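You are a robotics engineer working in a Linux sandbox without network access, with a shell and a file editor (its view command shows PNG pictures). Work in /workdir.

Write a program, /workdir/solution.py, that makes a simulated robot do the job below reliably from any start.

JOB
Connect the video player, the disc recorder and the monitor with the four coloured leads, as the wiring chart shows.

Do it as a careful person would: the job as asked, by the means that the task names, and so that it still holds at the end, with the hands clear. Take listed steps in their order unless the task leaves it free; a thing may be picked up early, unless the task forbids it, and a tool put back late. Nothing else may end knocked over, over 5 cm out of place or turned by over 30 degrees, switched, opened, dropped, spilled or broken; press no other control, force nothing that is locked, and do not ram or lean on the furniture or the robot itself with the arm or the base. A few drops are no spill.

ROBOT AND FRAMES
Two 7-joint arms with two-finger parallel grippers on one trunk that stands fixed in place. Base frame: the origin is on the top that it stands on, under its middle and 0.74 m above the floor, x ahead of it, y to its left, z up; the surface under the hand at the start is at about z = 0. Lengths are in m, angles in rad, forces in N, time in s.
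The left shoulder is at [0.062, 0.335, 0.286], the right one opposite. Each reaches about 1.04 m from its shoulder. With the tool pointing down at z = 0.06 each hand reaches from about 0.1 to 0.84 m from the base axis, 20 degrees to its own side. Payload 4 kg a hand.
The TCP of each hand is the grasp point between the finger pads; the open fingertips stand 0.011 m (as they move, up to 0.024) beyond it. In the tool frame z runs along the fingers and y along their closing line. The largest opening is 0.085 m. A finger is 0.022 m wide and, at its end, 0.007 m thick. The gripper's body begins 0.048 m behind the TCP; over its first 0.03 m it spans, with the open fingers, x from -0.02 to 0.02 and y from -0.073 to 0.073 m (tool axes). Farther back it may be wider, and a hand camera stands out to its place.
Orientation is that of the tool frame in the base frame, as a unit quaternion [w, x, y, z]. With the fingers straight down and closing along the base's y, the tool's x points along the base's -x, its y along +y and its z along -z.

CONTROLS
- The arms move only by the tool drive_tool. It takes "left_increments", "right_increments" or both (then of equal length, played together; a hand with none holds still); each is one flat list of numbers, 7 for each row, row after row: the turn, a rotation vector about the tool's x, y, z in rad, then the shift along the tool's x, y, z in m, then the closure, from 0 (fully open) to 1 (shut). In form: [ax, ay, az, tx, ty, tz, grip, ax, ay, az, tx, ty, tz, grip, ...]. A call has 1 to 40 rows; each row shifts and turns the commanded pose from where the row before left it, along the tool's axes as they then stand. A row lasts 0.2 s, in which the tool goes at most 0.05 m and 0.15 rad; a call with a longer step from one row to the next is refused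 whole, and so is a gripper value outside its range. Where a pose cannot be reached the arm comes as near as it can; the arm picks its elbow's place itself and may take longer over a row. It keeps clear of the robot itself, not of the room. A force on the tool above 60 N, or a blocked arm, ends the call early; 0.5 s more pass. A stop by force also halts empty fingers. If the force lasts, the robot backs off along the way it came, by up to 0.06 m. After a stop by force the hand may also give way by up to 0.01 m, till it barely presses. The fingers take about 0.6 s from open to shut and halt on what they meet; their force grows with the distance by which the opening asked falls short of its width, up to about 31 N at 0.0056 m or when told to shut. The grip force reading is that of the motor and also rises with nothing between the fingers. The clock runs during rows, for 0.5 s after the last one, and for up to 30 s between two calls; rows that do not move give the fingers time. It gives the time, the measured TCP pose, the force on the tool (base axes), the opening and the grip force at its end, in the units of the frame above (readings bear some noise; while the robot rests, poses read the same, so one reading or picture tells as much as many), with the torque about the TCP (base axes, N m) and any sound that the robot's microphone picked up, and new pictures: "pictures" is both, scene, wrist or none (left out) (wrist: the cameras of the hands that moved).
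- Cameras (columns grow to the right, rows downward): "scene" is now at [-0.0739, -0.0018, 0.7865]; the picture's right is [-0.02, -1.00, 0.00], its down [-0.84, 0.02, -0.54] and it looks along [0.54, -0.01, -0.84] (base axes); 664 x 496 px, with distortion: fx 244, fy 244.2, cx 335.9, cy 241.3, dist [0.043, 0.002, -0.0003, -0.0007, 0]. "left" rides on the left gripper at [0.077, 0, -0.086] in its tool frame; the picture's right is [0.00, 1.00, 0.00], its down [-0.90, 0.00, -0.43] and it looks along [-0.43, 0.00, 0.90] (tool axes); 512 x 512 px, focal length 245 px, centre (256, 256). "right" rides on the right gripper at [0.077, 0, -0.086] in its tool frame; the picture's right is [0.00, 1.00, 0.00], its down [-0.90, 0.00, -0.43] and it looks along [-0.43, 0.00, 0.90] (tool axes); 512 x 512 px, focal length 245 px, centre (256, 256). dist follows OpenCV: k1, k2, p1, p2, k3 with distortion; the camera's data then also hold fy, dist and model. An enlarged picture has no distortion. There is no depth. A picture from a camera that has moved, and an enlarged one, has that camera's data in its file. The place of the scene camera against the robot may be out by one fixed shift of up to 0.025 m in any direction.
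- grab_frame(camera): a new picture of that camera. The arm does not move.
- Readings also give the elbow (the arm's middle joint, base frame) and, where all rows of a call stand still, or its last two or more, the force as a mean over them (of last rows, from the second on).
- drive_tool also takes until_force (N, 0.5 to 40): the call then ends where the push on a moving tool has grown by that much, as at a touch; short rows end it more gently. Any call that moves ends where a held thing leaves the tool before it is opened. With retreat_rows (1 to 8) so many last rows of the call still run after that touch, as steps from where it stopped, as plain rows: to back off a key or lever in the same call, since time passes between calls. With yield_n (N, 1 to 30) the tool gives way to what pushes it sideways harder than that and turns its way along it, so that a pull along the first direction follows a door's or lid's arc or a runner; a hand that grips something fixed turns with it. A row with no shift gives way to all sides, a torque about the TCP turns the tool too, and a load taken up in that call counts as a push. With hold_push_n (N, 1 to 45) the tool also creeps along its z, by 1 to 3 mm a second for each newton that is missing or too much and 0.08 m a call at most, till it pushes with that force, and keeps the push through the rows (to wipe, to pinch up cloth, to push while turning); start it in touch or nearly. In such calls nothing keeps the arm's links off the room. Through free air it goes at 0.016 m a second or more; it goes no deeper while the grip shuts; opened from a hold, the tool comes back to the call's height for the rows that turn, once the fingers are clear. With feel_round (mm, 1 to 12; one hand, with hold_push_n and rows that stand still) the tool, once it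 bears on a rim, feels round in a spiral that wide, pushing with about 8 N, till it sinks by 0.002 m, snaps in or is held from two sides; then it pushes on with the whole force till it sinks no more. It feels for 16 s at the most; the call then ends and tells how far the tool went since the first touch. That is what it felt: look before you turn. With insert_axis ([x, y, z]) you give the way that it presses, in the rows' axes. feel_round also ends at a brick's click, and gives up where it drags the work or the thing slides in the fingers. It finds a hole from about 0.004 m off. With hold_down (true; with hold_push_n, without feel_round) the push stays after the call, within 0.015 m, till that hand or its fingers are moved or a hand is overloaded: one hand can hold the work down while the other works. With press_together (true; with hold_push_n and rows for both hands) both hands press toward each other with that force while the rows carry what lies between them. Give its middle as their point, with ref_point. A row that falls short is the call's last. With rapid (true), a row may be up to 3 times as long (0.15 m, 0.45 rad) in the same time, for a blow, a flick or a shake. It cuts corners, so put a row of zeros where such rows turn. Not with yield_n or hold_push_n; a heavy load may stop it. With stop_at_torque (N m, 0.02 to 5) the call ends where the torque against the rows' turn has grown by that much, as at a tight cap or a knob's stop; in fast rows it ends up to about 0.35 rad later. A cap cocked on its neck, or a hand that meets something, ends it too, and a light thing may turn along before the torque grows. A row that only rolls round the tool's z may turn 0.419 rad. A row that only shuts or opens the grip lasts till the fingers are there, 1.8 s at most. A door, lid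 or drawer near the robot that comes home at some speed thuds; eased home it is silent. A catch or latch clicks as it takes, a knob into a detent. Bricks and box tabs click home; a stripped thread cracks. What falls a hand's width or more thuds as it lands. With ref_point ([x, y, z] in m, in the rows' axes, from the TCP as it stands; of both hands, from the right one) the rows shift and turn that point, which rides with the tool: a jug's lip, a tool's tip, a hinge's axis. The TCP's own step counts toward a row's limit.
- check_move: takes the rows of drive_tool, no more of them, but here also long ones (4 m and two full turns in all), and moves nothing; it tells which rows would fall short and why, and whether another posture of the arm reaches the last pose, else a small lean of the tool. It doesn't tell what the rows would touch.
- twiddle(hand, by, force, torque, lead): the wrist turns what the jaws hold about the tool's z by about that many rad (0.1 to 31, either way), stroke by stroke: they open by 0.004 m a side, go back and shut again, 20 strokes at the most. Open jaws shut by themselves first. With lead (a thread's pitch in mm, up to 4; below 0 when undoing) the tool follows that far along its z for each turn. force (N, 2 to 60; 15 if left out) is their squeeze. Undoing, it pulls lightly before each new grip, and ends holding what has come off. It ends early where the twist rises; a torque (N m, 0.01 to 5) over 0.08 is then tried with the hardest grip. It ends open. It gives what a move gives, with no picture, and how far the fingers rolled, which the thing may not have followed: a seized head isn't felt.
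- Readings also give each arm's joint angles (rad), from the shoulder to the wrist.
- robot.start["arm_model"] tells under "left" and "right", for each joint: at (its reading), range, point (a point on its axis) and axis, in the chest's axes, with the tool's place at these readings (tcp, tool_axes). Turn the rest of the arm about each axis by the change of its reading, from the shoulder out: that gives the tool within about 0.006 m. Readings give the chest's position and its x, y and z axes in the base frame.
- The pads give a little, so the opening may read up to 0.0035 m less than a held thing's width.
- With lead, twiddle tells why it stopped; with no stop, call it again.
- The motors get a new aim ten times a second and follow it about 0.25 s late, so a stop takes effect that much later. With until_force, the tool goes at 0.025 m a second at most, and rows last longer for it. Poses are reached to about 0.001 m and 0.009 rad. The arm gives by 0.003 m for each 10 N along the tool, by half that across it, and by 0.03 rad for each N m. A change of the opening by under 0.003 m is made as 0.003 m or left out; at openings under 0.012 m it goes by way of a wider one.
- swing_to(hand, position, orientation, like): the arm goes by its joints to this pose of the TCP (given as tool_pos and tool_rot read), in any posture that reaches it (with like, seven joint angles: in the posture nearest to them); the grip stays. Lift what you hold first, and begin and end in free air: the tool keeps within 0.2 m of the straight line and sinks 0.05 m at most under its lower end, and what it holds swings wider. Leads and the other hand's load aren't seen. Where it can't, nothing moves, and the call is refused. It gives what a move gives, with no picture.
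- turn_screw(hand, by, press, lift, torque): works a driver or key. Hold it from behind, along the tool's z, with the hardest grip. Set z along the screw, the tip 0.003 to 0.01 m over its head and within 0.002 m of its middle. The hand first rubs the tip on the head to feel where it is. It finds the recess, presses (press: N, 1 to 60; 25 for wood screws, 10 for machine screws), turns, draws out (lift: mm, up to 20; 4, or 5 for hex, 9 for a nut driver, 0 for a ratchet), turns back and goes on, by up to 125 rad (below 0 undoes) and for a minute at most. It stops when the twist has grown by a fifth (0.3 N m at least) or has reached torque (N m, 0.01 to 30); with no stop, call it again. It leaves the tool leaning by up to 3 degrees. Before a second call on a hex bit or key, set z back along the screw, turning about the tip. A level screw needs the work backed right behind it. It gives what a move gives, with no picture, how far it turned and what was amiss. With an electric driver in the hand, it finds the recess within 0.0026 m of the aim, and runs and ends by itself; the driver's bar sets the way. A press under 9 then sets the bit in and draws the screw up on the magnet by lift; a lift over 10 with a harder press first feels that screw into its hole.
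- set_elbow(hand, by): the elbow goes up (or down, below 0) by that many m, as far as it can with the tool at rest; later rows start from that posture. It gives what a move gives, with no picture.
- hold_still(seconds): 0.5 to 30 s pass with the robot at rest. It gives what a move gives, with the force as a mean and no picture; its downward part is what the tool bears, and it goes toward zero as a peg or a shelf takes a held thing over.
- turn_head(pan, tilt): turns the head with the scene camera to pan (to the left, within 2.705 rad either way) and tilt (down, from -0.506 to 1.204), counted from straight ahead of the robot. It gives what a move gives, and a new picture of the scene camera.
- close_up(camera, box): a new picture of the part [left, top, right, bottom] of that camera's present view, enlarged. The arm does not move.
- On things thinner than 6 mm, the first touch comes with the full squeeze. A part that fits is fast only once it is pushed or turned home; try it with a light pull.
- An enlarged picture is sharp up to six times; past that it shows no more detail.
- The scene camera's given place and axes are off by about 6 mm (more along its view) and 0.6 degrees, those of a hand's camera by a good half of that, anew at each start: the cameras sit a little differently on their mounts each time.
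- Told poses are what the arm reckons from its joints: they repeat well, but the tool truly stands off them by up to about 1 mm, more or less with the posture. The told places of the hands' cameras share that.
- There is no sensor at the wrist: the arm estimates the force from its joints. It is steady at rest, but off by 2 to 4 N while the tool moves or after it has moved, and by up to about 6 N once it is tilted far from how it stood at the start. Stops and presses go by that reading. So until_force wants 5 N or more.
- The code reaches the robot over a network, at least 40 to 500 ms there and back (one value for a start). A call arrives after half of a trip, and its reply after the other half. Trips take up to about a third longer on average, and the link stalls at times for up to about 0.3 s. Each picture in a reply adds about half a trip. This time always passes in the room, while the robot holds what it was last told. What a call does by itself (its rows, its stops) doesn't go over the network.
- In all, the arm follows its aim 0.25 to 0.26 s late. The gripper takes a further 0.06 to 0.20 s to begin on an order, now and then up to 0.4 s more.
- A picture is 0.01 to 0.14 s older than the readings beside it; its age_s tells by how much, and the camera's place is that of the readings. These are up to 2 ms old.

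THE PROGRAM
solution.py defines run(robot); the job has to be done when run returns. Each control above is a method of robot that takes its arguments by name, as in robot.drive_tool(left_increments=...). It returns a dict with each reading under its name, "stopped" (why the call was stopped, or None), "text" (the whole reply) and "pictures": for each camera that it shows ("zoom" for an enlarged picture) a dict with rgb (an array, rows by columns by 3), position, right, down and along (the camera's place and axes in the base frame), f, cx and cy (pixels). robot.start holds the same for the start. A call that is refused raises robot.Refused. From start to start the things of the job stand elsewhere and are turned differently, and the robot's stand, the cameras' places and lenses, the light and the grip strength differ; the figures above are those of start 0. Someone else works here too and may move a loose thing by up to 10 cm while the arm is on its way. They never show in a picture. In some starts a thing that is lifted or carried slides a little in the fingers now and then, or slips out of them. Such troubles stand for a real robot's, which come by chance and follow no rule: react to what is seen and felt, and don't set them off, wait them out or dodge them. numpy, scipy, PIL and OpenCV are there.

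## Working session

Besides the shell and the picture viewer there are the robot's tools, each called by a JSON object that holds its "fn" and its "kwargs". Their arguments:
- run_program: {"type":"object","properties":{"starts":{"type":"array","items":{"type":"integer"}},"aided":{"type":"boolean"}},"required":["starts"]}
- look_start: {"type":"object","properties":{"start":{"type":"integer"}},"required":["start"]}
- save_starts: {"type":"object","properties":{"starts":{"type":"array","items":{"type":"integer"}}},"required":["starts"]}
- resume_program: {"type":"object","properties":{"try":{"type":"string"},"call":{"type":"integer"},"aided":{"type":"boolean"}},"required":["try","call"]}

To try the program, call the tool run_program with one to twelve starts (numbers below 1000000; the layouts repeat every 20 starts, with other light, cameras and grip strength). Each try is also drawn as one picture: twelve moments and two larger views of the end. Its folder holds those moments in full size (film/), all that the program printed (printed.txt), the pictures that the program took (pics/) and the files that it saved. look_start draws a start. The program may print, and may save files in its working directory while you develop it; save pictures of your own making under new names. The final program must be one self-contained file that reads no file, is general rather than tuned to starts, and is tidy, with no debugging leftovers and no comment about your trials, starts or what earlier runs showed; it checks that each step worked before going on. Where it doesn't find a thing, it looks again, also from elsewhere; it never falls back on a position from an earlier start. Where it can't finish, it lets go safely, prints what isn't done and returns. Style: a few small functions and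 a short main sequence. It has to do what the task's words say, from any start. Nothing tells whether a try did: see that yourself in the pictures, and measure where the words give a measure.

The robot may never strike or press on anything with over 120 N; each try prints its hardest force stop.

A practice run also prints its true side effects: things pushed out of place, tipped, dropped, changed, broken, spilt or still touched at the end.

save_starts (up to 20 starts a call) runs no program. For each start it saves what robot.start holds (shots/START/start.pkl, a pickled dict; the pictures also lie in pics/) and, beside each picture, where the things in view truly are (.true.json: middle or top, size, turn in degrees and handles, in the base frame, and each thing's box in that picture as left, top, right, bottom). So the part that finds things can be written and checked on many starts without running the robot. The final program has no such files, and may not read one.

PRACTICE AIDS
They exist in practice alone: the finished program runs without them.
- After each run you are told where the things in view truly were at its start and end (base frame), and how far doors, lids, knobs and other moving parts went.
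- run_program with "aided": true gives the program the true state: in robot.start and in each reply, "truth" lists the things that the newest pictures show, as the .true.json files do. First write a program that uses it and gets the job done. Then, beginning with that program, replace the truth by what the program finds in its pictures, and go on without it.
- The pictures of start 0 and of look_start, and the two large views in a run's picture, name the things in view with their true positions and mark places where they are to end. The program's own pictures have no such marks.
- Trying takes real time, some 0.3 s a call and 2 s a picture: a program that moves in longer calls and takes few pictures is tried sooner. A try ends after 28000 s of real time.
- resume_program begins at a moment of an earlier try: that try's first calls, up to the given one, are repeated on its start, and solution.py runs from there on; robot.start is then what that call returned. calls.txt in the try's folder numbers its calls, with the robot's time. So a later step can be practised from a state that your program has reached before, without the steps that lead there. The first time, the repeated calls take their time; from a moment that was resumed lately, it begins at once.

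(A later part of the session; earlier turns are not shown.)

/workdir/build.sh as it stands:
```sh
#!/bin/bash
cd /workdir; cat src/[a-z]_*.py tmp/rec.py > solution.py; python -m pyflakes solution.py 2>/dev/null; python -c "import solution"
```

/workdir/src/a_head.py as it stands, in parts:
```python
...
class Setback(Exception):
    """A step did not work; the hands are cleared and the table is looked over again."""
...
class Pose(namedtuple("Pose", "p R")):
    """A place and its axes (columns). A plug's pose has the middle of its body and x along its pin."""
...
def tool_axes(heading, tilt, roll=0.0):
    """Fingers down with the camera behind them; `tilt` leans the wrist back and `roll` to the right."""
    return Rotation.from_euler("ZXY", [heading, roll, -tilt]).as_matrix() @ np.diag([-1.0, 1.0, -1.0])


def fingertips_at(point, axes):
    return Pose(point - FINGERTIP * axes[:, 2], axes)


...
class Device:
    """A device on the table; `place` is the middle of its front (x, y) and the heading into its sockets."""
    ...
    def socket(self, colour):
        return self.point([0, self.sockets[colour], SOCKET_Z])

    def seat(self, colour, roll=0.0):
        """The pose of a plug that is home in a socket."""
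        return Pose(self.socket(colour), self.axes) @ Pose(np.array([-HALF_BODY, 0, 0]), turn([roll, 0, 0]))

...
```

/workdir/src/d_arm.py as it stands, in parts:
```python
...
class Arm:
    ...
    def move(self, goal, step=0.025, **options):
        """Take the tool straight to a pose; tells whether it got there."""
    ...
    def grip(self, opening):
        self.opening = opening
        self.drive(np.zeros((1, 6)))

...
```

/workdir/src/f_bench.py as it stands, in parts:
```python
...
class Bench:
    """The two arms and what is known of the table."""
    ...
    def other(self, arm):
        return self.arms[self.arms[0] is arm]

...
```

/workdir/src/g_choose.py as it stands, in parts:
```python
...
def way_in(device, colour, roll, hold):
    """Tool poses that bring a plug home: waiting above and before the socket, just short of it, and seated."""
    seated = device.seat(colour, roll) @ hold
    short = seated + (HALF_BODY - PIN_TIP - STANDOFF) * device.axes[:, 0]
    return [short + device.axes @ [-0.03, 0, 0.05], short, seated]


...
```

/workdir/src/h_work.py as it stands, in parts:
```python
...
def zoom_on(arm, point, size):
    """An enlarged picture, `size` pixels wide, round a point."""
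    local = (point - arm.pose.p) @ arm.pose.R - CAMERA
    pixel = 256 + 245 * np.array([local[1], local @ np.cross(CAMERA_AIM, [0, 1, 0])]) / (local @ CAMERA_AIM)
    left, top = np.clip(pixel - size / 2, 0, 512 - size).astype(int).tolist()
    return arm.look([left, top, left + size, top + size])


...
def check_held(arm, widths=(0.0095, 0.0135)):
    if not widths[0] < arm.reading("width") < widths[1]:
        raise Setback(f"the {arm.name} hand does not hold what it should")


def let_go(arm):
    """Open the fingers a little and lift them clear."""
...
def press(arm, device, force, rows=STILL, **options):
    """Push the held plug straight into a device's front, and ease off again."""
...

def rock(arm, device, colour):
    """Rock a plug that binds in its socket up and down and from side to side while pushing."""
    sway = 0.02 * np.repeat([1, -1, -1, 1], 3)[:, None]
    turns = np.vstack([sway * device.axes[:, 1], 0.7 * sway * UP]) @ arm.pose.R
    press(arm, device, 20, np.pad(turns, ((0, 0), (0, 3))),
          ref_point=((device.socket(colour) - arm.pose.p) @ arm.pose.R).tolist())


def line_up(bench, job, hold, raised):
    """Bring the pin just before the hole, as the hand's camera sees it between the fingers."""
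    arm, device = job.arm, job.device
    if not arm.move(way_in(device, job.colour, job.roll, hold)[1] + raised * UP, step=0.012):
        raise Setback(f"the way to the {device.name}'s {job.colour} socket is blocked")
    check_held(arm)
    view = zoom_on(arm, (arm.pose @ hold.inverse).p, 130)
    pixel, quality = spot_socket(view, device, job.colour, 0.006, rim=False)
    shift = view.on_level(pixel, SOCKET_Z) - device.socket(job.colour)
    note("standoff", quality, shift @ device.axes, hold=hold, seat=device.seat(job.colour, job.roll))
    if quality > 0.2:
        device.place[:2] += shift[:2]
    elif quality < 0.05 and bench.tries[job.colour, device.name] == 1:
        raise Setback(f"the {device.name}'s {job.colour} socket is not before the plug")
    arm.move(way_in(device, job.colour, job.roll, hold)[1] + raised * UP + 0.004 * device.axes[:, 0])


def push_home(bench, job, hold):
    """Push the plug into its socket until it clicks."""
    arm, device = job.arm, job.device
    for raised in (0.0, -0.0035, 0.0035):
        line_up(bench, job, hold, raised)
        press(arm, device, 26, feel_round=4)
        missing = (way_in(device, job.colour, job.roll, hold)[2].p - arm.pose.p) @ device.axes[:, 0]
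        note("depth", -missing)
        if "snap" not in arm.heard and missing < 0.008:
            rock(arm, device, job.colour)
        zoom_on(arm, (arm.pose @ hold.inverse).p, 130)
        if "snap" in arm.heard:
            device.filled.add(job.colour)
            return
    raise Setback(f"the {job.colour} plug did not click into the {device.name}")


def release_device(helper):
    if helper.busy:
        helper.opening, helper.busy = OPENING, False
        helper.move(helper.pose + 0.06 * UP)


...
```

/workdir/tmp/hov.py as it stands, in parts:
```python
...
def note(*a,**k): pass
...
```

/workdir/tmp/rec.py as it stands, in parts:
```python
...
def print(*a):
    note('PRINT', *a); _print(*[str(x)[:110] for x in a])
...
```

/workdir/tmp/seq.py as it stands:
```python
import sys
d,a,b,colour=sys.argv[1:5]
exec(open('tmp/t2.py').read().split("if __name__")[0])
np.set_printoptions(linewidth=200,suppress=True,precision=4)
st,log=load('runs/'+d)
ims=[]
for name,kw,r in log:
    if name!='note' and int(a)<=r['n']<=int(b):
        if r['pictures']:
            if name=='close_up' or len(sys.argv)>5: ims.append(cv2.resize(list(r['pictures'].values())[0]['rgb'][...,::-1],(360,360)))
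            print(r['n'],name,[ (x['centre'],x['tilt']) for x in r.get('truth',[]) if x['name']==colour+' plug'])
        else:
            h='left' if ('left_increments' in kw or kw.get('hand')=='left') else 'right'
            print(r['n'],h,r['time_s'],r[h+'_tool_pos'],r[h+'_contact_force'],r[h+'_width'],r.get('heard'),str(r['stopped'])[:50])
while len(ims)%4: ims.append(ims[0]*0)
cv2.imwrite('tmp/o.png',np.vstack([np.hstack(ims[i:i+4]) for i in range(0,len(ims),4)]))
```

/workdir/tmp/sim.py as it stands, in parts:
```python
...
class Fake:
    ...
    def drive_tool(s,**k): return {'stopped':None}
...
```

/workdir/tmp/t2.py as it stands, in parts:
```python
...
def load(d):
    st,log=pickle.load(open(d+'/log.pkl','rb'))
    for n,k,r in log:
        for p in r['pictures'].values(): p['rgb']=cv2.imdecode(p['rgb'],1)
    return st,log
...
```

```bash
cd /workdir; cat > tmp/an2.py <<'E'
import sys,glob,pickle
import numpy as np
from scipy.spatial.transform import Rotation
for d in sorted(glob.glob('runs/013_*')):
    st,log=pickle.load(open(d+'/log.pkl','rb')); rd=dict(st); hold=None; out=[]
    for name,kw,r in log:
        if name=='note':
            a=kw['args']
            if a[0]=='job': arm=a[3]; colour=a[1]; roll=a[6]
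            if a[0]=='hold': hold=kw['hold']; out.append([])
            if a[0]=='push' and a[1]!='snap': out[-1].append('**')
            if a[0] in('follow','rank'): hold=None
            continue
        rd.update({k:v for k,v in r.items() if k!='pictures'})
        if name=='close_up' and hold is not None and 'truth' in r:
            ps=[x for x in r['truth'] if x['name']==colour+' plug']
            if ps:
                x=min(ps,key=lambda x:np.linalg.norm(np.array(x['centre'])-rd[arm+'_tool_pos']))
                out[-1].append(str(x.get('tilt')))
    print(d[-7:],' | '.join(' '.join(o) for o in out))
E
python tmp/an2.py
```

```text
start10 90 90 90 90 | 90 90 90 90 | 90 90 92 90 | 90 90 90 90 | 91 90 91 90 | 90 90 91 90 | 90 90 91 90 | 90 94 94 91
start11 90 90 90 90 | 90 90 90 91 | 90 90 90 90 | 90 90 91 89 | 90 90 90 90 | 90 90 90 89 | 90 90 91 91 | 90 90 90 90
start12 90 91 91 90 | 91 91 91 90 | 90 90 90 91 | 90 91 91 91 | 90 90 91 89 | 90 91 91 90 | 90 90 90 ** ** 93 | 90 90 90 90 | 90 90 90 90
start13 90 90 90 90 | 90 90 91 89 | 90 90 90 90 | 91 90 90 90 | 90 90 90 89 | 90 90 90 90
start14 90 90 90 90 | 90 90 90 90 | 90 90 90 89 | 90 89 90 91 | 90 90 90 90 | 90 90 90 90 | 90 91 90 90 | 88 89 89 90
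start15 90 90 90 89 | 90 90 90 89 | 90 90 90 90 | 90 90 90 91 | 90 90 90 89 | 91 90 91 92 | 90 90 90 91 | 90 90 90 89
start16 90 91 90 90 | 90 90 90 90 | 91 91 91 91 | 90 90 90 90 | 90 89 89 90 | 90 90 90 89 | 90 90 90 89 | 90 90 90 90
start17 90 90 90 90 | 90 91 91 89 | 90 90 90 90 | 90 90 90 90 | 90 90 90 90 | 90 89 89 90 | 91 91 92 91 | 90 90 90 90
start18 90 90 90 91 | 90 92 93 90 | 90 90 90 90 | 90 90 91 90 | 90 90 90 90 | 90 90 90 90 | 90 90 90 90 | 91 91 91 90
start19 90 90 90 90 | 90 90 90 90 | 90 90 90 90 | 90 90 91 90 | 90 90 90 90 | 90 90 90 90 | 90 90 90 90 | 90 90 90 89
_start6 90 90 90 90 | 90 90 90 90 | 90 90 90 91 | 90 91 90 90 | 90 90 90 91 | 90 90 90 89 | 90 91 91 90 | 90 91 91 91
_start8 90 90 90 89 | 90 90 90 90 | 90 90 90 88 | 89 89 89 88 | 90 90 90 88 | 90 90 90 90 | 90 90 90 90 | 90 90 90 90
```

```bash
cd /workdir; cat > tmp/x2.py <<'E'
import numpy as np, cv2
from scipy.spatial.transform import Rotation
def run(robot):
    r=robot.start; h='right'
    A=Rotation.from_euler('z',0.14).as_matrix(); hole=np.array([0.351,0.161,0.042])-0.14*A[:,1]
    p0=np.array(r[h+'_tool_pos'])
    def pose(r): return np.array(r[h+'_tool_pos']),Rotation.from_quat(np.roll(r[h+'_tool_rot'],-1)).as_matrix()
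    def show(r,tag):
        pl=[(x['centre'],x['tilt']) for x in robot.grab_frame(camera=h)['truth'] if 'red plug' in x['name'] and x['centre'][2]>0.03]
        print(tag,r['time_s'],np.round((pose(r)[0]-p0)@A*1000,1),np.round(np.array(r[h+'_contact_force'])@A),r[h+'_torque'],r.get('heard') or '',pl)
        return r.get('heard')
    p,R=pose(r)
    r=robot.drive_tool(right_increments=[0,0,0,0,0,0,1]*10,hold_push_n=11,feel_round=4,insert_axis=(A[:,0]@R).tolist())
    if show(r,'feel'): return
    for f in (11,13,15,17,19):
        p,R=pose(r)
        sway = 0.02 * np.repeat([1, -1, -1, 1], 3)[:, None]
        turns = np.vstack([sway * A[:, 1], 0.7 * sway * A[:,2]]) @ R
        rows=np.hstack([turns,np.tile([0,0,0,1],(len(turns),1))]).ravel().tolist()
        r=robot.drive_tool(right_increments=rows,hold_push_n=f,insert_axis=(A[:,0]@R).tolist(),ref_point=((hole-p)@R).tolist())
        if show(r,f): return
E
cp tmp/x2.py solution.py
```

```text
(no output)
```

{"fn": "resume_program", "kwargs": {"try": "019_start33", "call": 122, "aided": true}}

```text
start 33: the program ran to its end; ended at 283 s after 12 calls; force stops 0; side effects: av player is still touched; picture: runs/022_start33/film.png
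truly, at the start (base frame, m): yellow lead middle [0.302, 0.054, 0.003]; yellow plug middle [0.292, 0.277, 0.006], turned 3.0 degrees; yellow plug middle [0.307, -0.169, 0.006], turned -179.0 degrees; white lead middle [0.253, 0.059, 0.003]; white plug middle [0.237, 0.281, 0.006], turned 4.0 degrees; white plug middle [0.266, -0.164, 0.006], turned -177.0 degrees; red lead middle [0.155, -0.004, 0.003]; red plug middle [0.118, 0.216, 0.006], turned 11.0 degrees; red plug middle [0.189, -0.224, 0.006], turned -172.0 degrees; blue lead middle [0.14, -0.211, 0.003]; blue plug middle [0.158, 0.011, 0.006], turned -174.0 degrees; blue plug middle [0.119, -0.433, 0.006], turned 172.0 degrees; video player middle [0.459, 0.177, 0.05], turned -82.0 degrees; video monitor middle [0.426, -0.453, 0.117], turned -96.0 degrees; leaflet middle [0.734, -0.1, 0.133], turned 90.0 degrees; disc recorder middle [0.468, -0.18, 0.055], turned -90.0 degrees
truly, at the end (base frame, m): yellow lead middle [0.307, 0.017, 0.01]; yellow plug middle [0.344, 0.12, 0.042], turned 98.0 degrees; yellow plug middle [0.24, -0.093, 0.006], turned -39.0 degrees; white lead middle [0.215, 0.0, 0.014]; white plug middle [0.351, 0.07, 0.042], turned 93.0 degrees; white plug middle [0.252, -0.176, 0.006], turned -152.0 degrees; red lead middle [0.192, -0.041, 0.014]; red plug middle [0.353, 0.02, 0.041], turned 35.0 degrees; red plug middle [0.187, -0.215, 0.006], turned -166.0 degrees; blue lead middle [0.146, -0.212, 0.004]; blue plug middle [0.156, 0.01, 0.006], turned 6.0 degrees; video player middle [0.459, 0.177, 0.05], turned -82.0 degrees; disc recorder middle [0.468, -0.18, 0.055], turned -90.0 degrees; leaflet middle [0.734, -0.1, 0.133], turned 90.0 degrees
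feel 257.9 [15.2 -0.7  5.3] [ -7.   9. -10.] [0.01, 0.14, 0.0]  [([0.354, 0.02, 0.044], 86)]
11 263.5 [16.9 -1.7  5.7] [-12.   8.  -5.] [0.1, 0.3, -0.21]  [([0.354, 0.019, 0.043], 86)]
13 265.9 [25.2 -7.1 10.1] [-0. -1. -2.] [-0.16, 0.09, -0.08]  [([0.353, 0.02, 0.041], 92)]
15 271.4 [25.2 -6.4  9.3] [-14.  -2.   3.] [-0.09, 0.37, -0.07]  [([0.353, 0.02, 0.041], 92)]
17 277.2 [25.2 -6.5  8.9] [-16.  -3.   4.] [-0.22, 0.25, -0.11]  [([0.353, 0.02, 0.041], 92)]
19 282.8 [25.4 -6.4  8.8] [-19.  -2.   4.] [-0.03, 0.47, -0.18]  [([0.353, 0.02, 0.041], 92)]
```

```bash
cd /workdir; python - <<'E'
p='src/h_work.py'; s=open(p).read()
old=s[s.index("def rock("):s.index("def line_up(")]
new='''def push_from_behind(job):
    """Drive home a plug that is half in but slides in the fingers: they push on the back of its body instead."""
    arm, device, axes = job.arm, job.device, tool_axes(0.0, job.tilt)
    corner = np.array([-HALF_BODY - 0.011, 0.0, -0.002])
    arm.grip(OPENING)
    arm.move(device.seat(job.colour, job.roll) @ fingertips_at(corner + 0.011 * axes[:, 0], axes), step=0.008)
    arm.grip(0.009)
    zoom_on(arm, device.seat(job.colour).p, 130)
    press(arm, device, 26)
    zoom_on(arm, device.seat(job.colour).p, 130)
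    if "snap" not in arm.heard:
        sway = 0.02 * np.repeat([1, -1, -1, 1], 3)[:, None]
        turns = np.vstack([sway * device.axes[:, 1], 0.7 * sway * UP]) @ arm.pose.R
        press(arm, device, 28, np.pad(turns, ((0, 0), (0, 3))),
              ref_point=((device.socket(job.colour) - arm.pose.p) @ arm.pose.R).tolist())


'''
s=s.replace(old,new)
open(p,'w').write(s)
E
cat > tmp/harness.py <<'E'
"""usage: harness.py RUN n body.py : solution.py = library + state of RUN at my call n + body"""
import sys,pickle,glob
import numpy as np
run,n,body=sys.argv[1],int(sys.argv[2]),sys.argv[3]
st,log=pickle.load(open(f'runs/{run}/log.pkl','rb'))
rd={k:v for k,v in st.items() if k not in('pictures','text','truth')}; S={}
for name,kw,r in log:
    if name=='note':
        a=kw['args']
        if a[0]=='survey': S['devs']={k:np.array(v).tolist() for k,v in a[4].items()}; S['mounts']=[np.array(m).tolist() for m in a[5]]
        if a[0]=='job': S['job']=(a[1],a[2],a[3],a[5],a[6])
        if a[0]=='hold': S['hold']=[np.array(x).tolist() for x in kw['hold']]
        if a[0]=='standoff': S['seat']=[np.array(x).tolist() for x in kw['seat']]; S['shift']=np.array(a[2]).tolist()
    elif r['n']>n: break
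lib=''.join(open(f).read() for f in sorted(glob.glob('src/[a-z]_*.py')))
pre=f'''
BASE={rd!r}
S={S!r}
def setup(robot):
    robot.start={{**BASE,**robot.start}}
    bench=Bench(robot)
    bench.devices={{k:Device(k,v) for k,v in S['devs'].items()}}
    for a,m in zip(bench.arms,S['mounts']): a.mount[:]=m
    c,d,h,tilt,roll=S['job']; dev=bench.devices[d]; arm=bench.arms[h=='right']
    if 'seat' in S: dev.place[:2]+=(np.array(S['seat'][0])-dev.seat(c).p+dev.axes@S['shift'])[:2]
    arm.opening=0.0; bench.other(arm).opening=0.0; arm.busy=bench.other(arm).busy=True
    return bench,Job(c,dev,None,arm,tilt,roll),Pose(*map(np.array,S['hold']))
'''
open('solution.py','w').write(lib+pre+open(body).read()+open('tmp/rec.py').read())
E
cat > tmp/b1.py <<'E'
def run(robot):
    bench,job,hold=setup(robot); arm=job.arm
    press(arm,job.device,2)
    push_from_behind(job)
    print(arm.heard)
    let_go(arm); release_device(bench.other(arm))
E
python tmp/harness.py 019_start33 124 tmp/b1.py && python -c "import solution"
```

```text
(no output)
```

{"fn": "resume_program", "kwargs": {"try": "019_start33", "call": 123, "aided": true}}

```text
start 33: the program ran to its end; ended at 263 s after 11 calls; force stops 0; side effects: none; picture: runs/023_start33/film.png
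truly, at the start (base frame, m): yellow lead middle [0.302, 0.054, 0.003]; yellow plug middle [0.292, 0.277, 0.006], turned 3.0 degrees; yellow plug middle [0.307, -0.169, 0.006], turned -179.0 degrees; white lead middle [0.253, 0.059, 0.003]; white plug middle [0.237, 0.281, 0.006], turned 4.0 degrees; white plug middle [0.266, -0.164, 0.006], turned -177.0 degrees; red lead middle [0.155, -0.004, 0.003]; red plug middle [0.118, 0.216, 0.006], turned 11.0 degrees; red plug middle [0.189, -0.224, 0.006], turned -172.0 degrees; blue lead middle [0.14, -0.211, 0.003]; blue plug middle [0.158, 0.011, 0.006], turned -174.0 degrees; blue plug middle [0.119, -0.433, 0.006], turned 172.0 degrees; video player middle [0.459, 0.177, 0.05], turned -82.0 degrees; video monitor middle [0.426, -0.453, 0.117], turned -96.0 degrees; leaflet middle [0.734, -0.1, 0.133], turned 90.0 degrees; disc recorder middle [0.468, -0.18, 0.055], turned -90.0 degrees
truly, at the end (base frame, m): yellow lead middle [0.307, 0.017, 0.01]; yellow plug middle [0.344, 0.12, 0.042], turned 98.0 degrees; yellow plug middle [0.24, -0.093, 0.006], turned -39.0 degrees; white lead middle [0.215, 0.0, 0.014]; white plug middle [0.351, 0.07, 0.042], turned 91.0 degrees; white plug middle [0.252, -0.176, 0.006], turned -152.0 degrees; red lead middle [0.196, -0.041, 0.015]; red plug middle [0.359, 0.021, 0.042], turned 95.0 degrees; red plug middle [0.187, -0.215, 0.006], turned -166.0 degrees; blue lead middle [0.146, -0.212, 0.004]; blue plug middle [0.156, 0.01, 0.006], turned 6.0 degrees; video player middle [0.459, 0.177, 0.05], turned -82.0 degrees; disc recorder middle [0.468, -0.18, 0.055], turned -90.0 degrees; leaflet middle [0.734, -0.1, 0.133], turned 90.0 degrees
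snap
```

```bash
cd /workdir; rm -f tmp/o.png; python tmp/seq.py 023_start33 0 20 red 2>&1 | cut -c1-200; cat runs/023_start33/notes.txt | cut -c1-150
```

```text
1 right 248.0 [0.3559, 0.0225, 0.0703] [-1.7, -2.1, 9.5] 0.0 None None
2 right 250.1 [0.356, 0.0223, 0.0715] [0.5, -1.4, -1.3] 0.022 None None
3 right 251.9 [0.3123, 0.0133, 0.0536] [0.9, 1.1, 0.0] 0.022 None None
4 right 253.1 [0.3119, 0.0135, 0.0528] [0.6, 0.1, 0.4] 0.01 None None
5 close_up [([0.353, 0.02, 0.041], 92), ([0.187, -0.215, 0.006], 90)]
6 right 255.9 [0.341, 0.0179, 0.0514] [-16.8, -3.9, -0.4] 0.0116 None None
7 right 258.5 [0.3444, 0.0184, 0.0521] [-1.5, -1.0, -0.3] 0.0116 snap None
8 close_up [([0.359, 0.021, 0.042], 90), ([0.187, -0.215, 0.006], 90)]
9 right 259.9 [0.3447, 0.0185, 0.0532] [0.3, 0.0, -1.0] 0.0224 None None
10 right 261.3 [0.3282, 0.0164, 0.131] [0.4, 0.2, -0.5] 0.0224 None None
11 left 262.5 [0.4997, 0.0406, 0.1703] [0.4, -1.0, 0.7] 0.022 None None
   1 t=248.0 push None None [-1.870 -2.260 5.430]
   6 t=255.9 push None None [-12 -2.250 -0.0200]
   7 t=258.5    [drive_tool] None | heard snap
   8 t=258.5 PRINT snap
  11 t=262.5 END real 64 s, cpu 0 s
```

View /workdir/tmp/o.png

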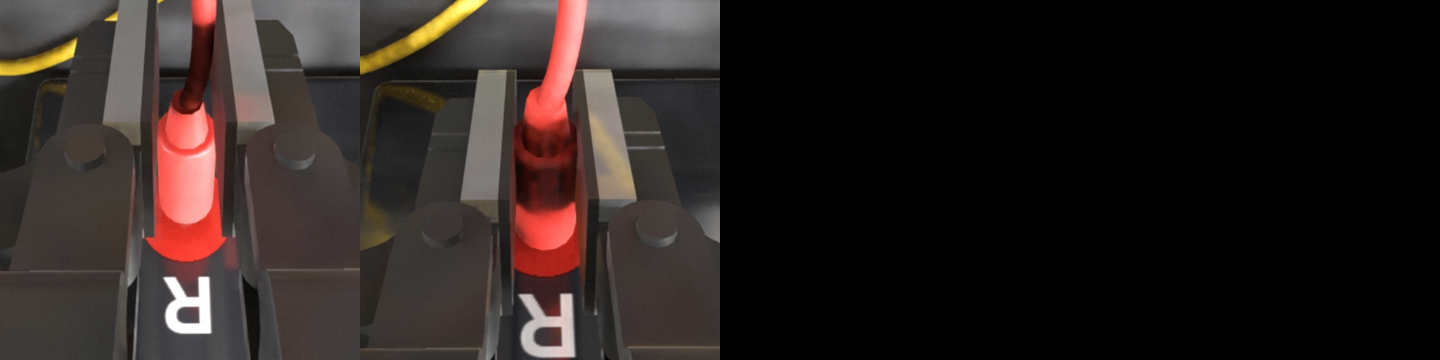

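```bash
cd /workdir; sed -i 's/    arm.grip(0.009)/    arm.grip(0.0)/' src/h_work.py; sed -i '/press(arm,job.device,2)/d' tmp/b1.py; python tmp/harness.py 019_start33 124 tmp/b1.py && python -c "import solution"
```

```text
(no output)
```

{"fn": "resume_program", "kwargs": {"try": "019_start33", "call": 123, "aided": true}}

```text
start 33: the program ran to its end; ended at 267 s after 12 calls; force stops 0; side effects: none; picture: runs/024_start33/film.png
truly, at the start (base frame, m): yellow lead middle [0.302, 0.054, 0.003]; yellow plug middle [0.292, 0.277, 0.006], turned 3.0 degrees; yellow plug middle [0.307, -0.169, 0.006], turned -179.0 degrees; white lead middle [0.253, 0.059, 0.003]; white plug middle [0.237, 0.281, 0.006], turned 4.0 degrees; white plug middle [0.266, -0.164, 0.006], turned -177.0 degrees; red lead middle [0.155, -0.004, 0.003]; red plug middle [0.118, 0.216, 0.006], turned 11.0 degrees; red plug middle [0.189, -0.224, 0.006], turned -172.0 degrees; blue lead middle [0.14, -0.211, 0.003]; blue plug middle [0.158, 0.011, 0.006], turned -174.0 degrees; blue plug middle [0.119, -0.433, 0.006], turned 172.0 degrees; video player middle [0.459, 0.177, 0.05], turned -82.0 degrees; video monitor middle [0.426, -0.453, 0.117], turned -96.0 degrees; leaflet middle [0.734, -0.1, 0.133], turned 90.0 degrees; disc recorder middle [0.468, -0.18, 0.055], turned -90.0 degrees
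truly, at the end (base frame, m): yellow lead middle [0.307, 0.017, 0.01]; yellow plug middle [0.344, 0.12, 0.042], turned 98.0 degrees; yellow plug middle [0.24, -0.093, 0.006], turned -39.0 degrees; white lead middle [0.215, 0.0, 0.014]; white plug middle [0.351, 0.07, 0.042], turned 91.0 degrees; white plug middle [0.252, -0.176, 0.006], turned -152.0 degrees; red lead middle [0.196, -0.041, 0.015]; red plug middle [0.359, 0.02, 0.042], turned 65.0 degrees; red plug middle [0.187, -0.215, 0.006], turned -166.0 degrees; blue lead middle [0.146, -0.212, 0.004]; blue plug middle [0.156, 0.01, 0.006], turned 6.0 degrees; video player middle [0.459, 0.177, 0.05], turned -82.0 degrees; disc recorder middle [0.468, -0.18, 0.055], turned -90.0 degrees; leaflet middle [0.734, -0.1, 0.133], turned 90.0 degrees
snap
```

```bash
cd /workdir; rm -f tmp/o.png; python tmp/seq.py 024_start33 0 20 red 2>&1 | cut -c1-200; cat runs/024_start33/notes.txt | cut -c1-150
```

```text
1 right 246.6 [0.3561, 0.0213, 0.0658] [-1.7, -0.4, -0.8] 0.0224 None None
2 right 248.5 [0.3113, 0.0153, 0.0588] [1.4, -2.0, -1.2] 0.0224 None None
3 right 249.7 [0.3102, 0.0145, 0.0587] [-1.5, -2.5, -0.2] 0.0056 None None
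4 close_up [([0.353, 0.02, 0.041], 92), ([0.187, -0.215, 0.006], 90)]
5 right 252.5 [0.3108, 0.0149, 0.0568] [-25.5, -5.1, 2.0] 0.0032 None None
6 right 255.1 [0.3102, 0.0149, 0.0585] [-2.2, -1.6, -0.3] 0.0036 None None
7 close_up [([0.353, 0.02, 0.041], 92), ([0.187, -0.215, 0.006], 90)]
8 right 260.7 [0.3165, 0.0158, 0.0567] [-27.8, -7.4, 2.5] 0.0036 snap None
9 right 263.3 [0.3155, 0.0159, 0.0587] [-1.6, -2.2, -0.7] 0.0036 None None
10 right 264.3 [0.3155, 0.016, 0.0589] [-0.2, -0.8, -0.7] 0.022 None None
11 right 265.7 [0.2993, 0.0138, 0.1359] [1.0, -0.6, -1.2] 0.022 None None
12 left 266.9 [0.4991, 0.0407, 0.1698] [-0.6, -0.3, -0.1] 0.022 None None
   5 t=252.5 push None None [-23 -4.960 2.050]
   8 t=260.7    [drive_tool] None | heard snap
   8 t=260.7 push snap None None
   9 t=263.3 PRINT snap
  12 t=266.9 END real 75 s, cpu 0 s
```

```bash
cd /workdir; python - <<'E'
p='src/h_work.py'; s=open(p).read()
old=s[s.index("def push_from_behind("):s.index("def line_up(")]
new='''def push_from_behind(job):
    """Drive home a plug that binds half way in: take it by the boot, where it cannot slide, and rock it."""
    arm, device, axes = job.arm, job.device, tool_axes(0.0, job.tilt)
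    front_corner = np.array([BOOT_END - 0.001, 0.0, -0.002])
    arm.grip(OPENING)
    arm.move(device.seat(job.colour, job.roll) @ fingertips_at(front_corner + 0.011 * axes[:, 0], axes), step=0.008)
    arm.grip(0.0)
    zoom_on(arm, device.seat(job.colour).p, 130)
    check_held(arm, (0.002, 0.0135))
    phase = np.linspace(0, np.pi, 37)
    spiral = np.sin(phase)[:, None] * (np.outer(np.cos(6 * phase), device.axes[:, 1]) + np.outer(np.sin(6 * phase), UP))
    for force, sway in ((24, 0.04), (28, 0.06)):
        if "snap" not in arm.heard:
            press(arm, device, force, np.pad(sway * np.diff(spiral, axis=0) @ arm.pose.R, ((0, 0), (0, 3))),
                  ref_point=((device.socket(job.colour) - arm.pose.p) @ arm.pose.R).tolist())


'''
s=s.replace(old,new)
old=s[s.index("def push_home("):s.index("def release_device(")]
new='''def push_home(bench, job, hold):
    """Push the plug into its socket until it clicks."""
    arm, device = job.arm, job.device
    for raised in (0.0, -0.0035, 0.0035):
        line_up(bench, job, hold, raised)
        press(arm, device, 26, feel_round=4)
        missing = (way_in(device, job.colour, job.roll, hold)[2].p - arm.pose.p) @ device.axes[:, 0]
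        note("depth", -missing)
        zoom_on(arm, (arm.pose @ hold.inverse).p, 130)
        if "snap" in arm.heard:
            break
        if missing < 0.008:
            push_from_behind(job)
            break
    if "snap" not in arm.heard:
        raise Setback(f"the {job.colour} plug did not click into the {device.name}")
    device.filled.add(job.colour)


'''
s=s.replace(old,new)
open(p,'w').write(s)
E
python tmp/harness.py 019_start33 124 tmp/b1.py && python -c "import solution"
```

```text
(no output)
```

{"fn": "resume_program", "kwargs": {"try": "019_start33", "call": 123, "aided": true}}

```text
start 33: the program ran to its end; ended at 275 s after 11 calls; force stops 0; side effects: none; picture: runs/025_start33/film.png
truly, at the start (base frame, m): yellow lead middle [0.302, 0.054, 0.003]; yellow plug middle [0.292, 0.277, 0.006], turned 3.0 degrees; yellow plug middle [0.307, -0.169, 0.006], turned -179.0 degrees; white lead middle [0.253, 0.059, 0.003]; white plug middle [0.237, 0.281, 0.006], turned 4.0 degrees; white plug middle [0.266, -0.164, 0.006], turned -177.0 degrees; red lead middle [0.155, -0.004, 0.003]; red plug middle [0.118, 0.216, 0.006], turned 11.0 degrees; red plug middle [0.189, -0.224, 0.006], turned -172.0 degrees; blue lead middle [0.14, -0.211, 0.003]; blue plug middle [0.158, 0.011, 0.006], turned -174.0 degrees; blue plug middle [0.119, -0.433, 0.006], turned 172.0 degrees; video player middle [0.459, 0.177, 0.05], turned -82.0 degrees; video monitor middle [0.426, -0.453, 0.117], turned -96.0 degrees; leaflet middle [0.734, -0.1, 0.133], turned 90.0 degrees; disc recorder middle [0.468, -0.18, 0.055], turned -90.0 degrees
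truly, at the end (base frame, m): yellow lead middle [0.307, 0.017, 0.01]; yellow plug middle [0.344, 0.12, 0.042], turned 98.0 degrees; yellow plug middle [0.24, -0.093, 0.006], turned -39.0 degrees; white lead middle [0.215, 0.0, 0.014]; white plug middle [0.351, 0.07, 0.042], turned 92.0 degrees; white plug middle [0.252, -0.176, 0.006], turned -152.0 degrees; red lead middle [0.196, -0.041, 0.015]; red plug middle [0.359, 0.02, 0.042], turned 52.0 degrees; red plug middle [0.187, -0.215, 0.006], turned -166.0 degrees; blue lead middle [0.146, -0.212, 0.004]; blue plug middle [0.156, 0.01, 0.006], turned 6.0 degrees; video player middle [0.459, 0.177, 0.05], turned -82.0 degrees; disc recorder middle [0.468, -0.18, 0.055], turned -90.0 degrees; leaflet middle [0.734, -0.1, 0.133], turned 90.0 degrees
snap
```

```bash
cd /workdir; rm -f tmp/o.png; python tmp/seq.py 025_start33 0 20 red 2>&1 | cut -c1-200; python tmp/harness.py 019_start33 40 tmp/b1.py; sed -n 37,41p runs/019_start33/calls.txt
```

```text
1 right 246.6 [0.3561, 0.0213, 0.0658] [-1.7, -0.4, -0.8] 0.0224 None None
2 right 248.5 [0.3113, 0.0153, 0.0588] [1.4, -2.0, -1.2] 0.0224 None None
3 right 249.7 [0.3102, 0.0145, 0.0587] [-1.5, -2.5, -0.2] 0.0056 None None
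4 close_up [([0.353, 0.02, 0.041], 92), ([0.187, -0.215, 0.006], 90)]
5 right 257.7 [0.3125, 0.0143, 0.057] [-23.0, -7.0, 2.0] 0.004 None None
6 right 260.3 [0.3114, 0.015, 0.0592] [-1.8, -3.3, 0.0] 0.0032 None None
7 right 268.1 [0.3165, 0.0161, 0.0564] [-25.8, -7.8, 1.1] 0.0036 snap None
8 right 270.7 [0.3159, 0.0156, 0.0588] [-3.2, -1.0, -1.4] 0.0032 None None
9 right 271.9 [0.3166, 0.0158, 0.0584] [1.2, -0.1, -0.7] 0.022 None None
10 right 273.3 [0.3, 0.0121, 0.1363] [0.1, -0.2, -2.4] 0.022 None None
11 left 274.5 [0.4989, 0.0412, 0.1699] [-0.4, -1.5, -0.1] 0.022 None None
37 69.8 s close_up
38 70.6 s drive_tool
39 75.3 s drive_tool
40 80.7 s drive_tool
41 83.3 s drive_tool
```

{"fn": "resume_program", "kwargs": {"try": "019_start33", "call": 39, "aided": true}}

```text
start 33: the program ran to its end; ended at 94 s after 9 calls; force stops 0; side effects: none; picture: runs/026_start33/film.png
truly, at the start (base frame, m): yellow lead middle [0.302, 0.054, 0.003]; yellow plug middle [0.292, 0.277, 0.006], turned 3.0 degrees; yellow plug middle [0.307, -0.169, 0.006], turned -179.0 degrees; white lead middle [0.253, 0.059, 0.003]; white plug middle [0.237, 0.281, 0.006], turned 4.0 degrees; white plug middle [0.266, -0.164, 0.006], turned -177.0 degrees; red lead middle [0.155, -0.004, 0.003]; red plug middle [0.118, 0.216, 0.006], turned 11.0 degrees; red plug middle [0.189, -0.224, 0.006], turned -172.0 degrees; blue lead middle [0.14, -0.211, 0.003]; blue plug middle [0.158, 0.011, 0.006], turned -174.0 degrees; blue plug middle [0.119, -0.433, 0.006], turned 172.0 degrees; video player middle [0.459, 0.177, 0.05], turned -82.0 degrees; video monitor middle [0.426, -0.453, 0.117], turned -96.0 degrees; leaflet middle [0.734, -0.1, 0.133], turned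 90.0 degrees; disc recorder middle [0.468, -0.18, 0.055], turned -90.0 degrees
truly, at the end (base frame, m): yellow lead middle [0.302, 0.054, 0.003]; yellow plug middle [0.292, 0.277, 0.006], turned 3.0 degrees; white lead middle [0.221, 0.002, 0.014]; white plug middle [0.352, 0.07, 0.042], turned -80.0 degrees; red lead middle [0.155, -0.004, 0.003]; red plug middle [0.118, 0.216, 0.006], turned 11.0 degrees; red plug middle [0.189, -0.224, 0.006], turned -172.0 degrees; blue lead middle [0.14, -0.211, 0.003]; blue plug middle [0.158, 0.011, 0.006], turned -122.0 degrees; video player middle [0.459, 0.177, 0.05], turned -82.0 degrees; disc recorder middle [0.468, -0.18, 0.055], turned -90.0 degrees; leaflet middle [0.734, -0.1, 0.133], turned 90.0 degrees
snap
```

```bash
cd /workdir; python tmp/seq.py 026_start33 0 20 white 2>&1 | cut -c1-200
```

```text
1 right 76.2 [0.3442, 0.0646, 0.0611] [-0.8, -1.6, -0.7] 0.0216 None None
2 right 78.0 [0.3027, 0.0601, 0.0561] [1.1, -0.3, -1.2] 0.0216 None None
3 right 79.2 [0.3021, 0.0601, 0.056] [-0.8, -0.7, -1.0] 0.0032 None None
4 close_up [([0.347, 0.069, 0.042], 91), ([0.271, -0.166, 0.006], 90)]
5 right 87.2 [0.3079, 0.0615, 0.0531] [-23.9, -5.4, -1.1] 0.0032 snap None
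6 right 89.8 [0.3069, 0.0607, 0.0559] [-2.2, -0.8, -3.2] 0.0032 None None
7 right 91.0 [0.3074, 0.0607, 0.0555] [1.1, -0.6, -0.2] 0.022 None None
8 right 92.6 [0.2865, 0.0472, 0.1293] [0.4, -0.2, -2.7] 0.022 None None
9 left 93.8 [0.4923, 0.0909, 0.1709] [-0.2, -0.5, -0.2] 0.022 None None
```

```bash
cd /workdir; ./build.sh; cp solution.py tmp/sol_027.py
```

```text
(no output)
```

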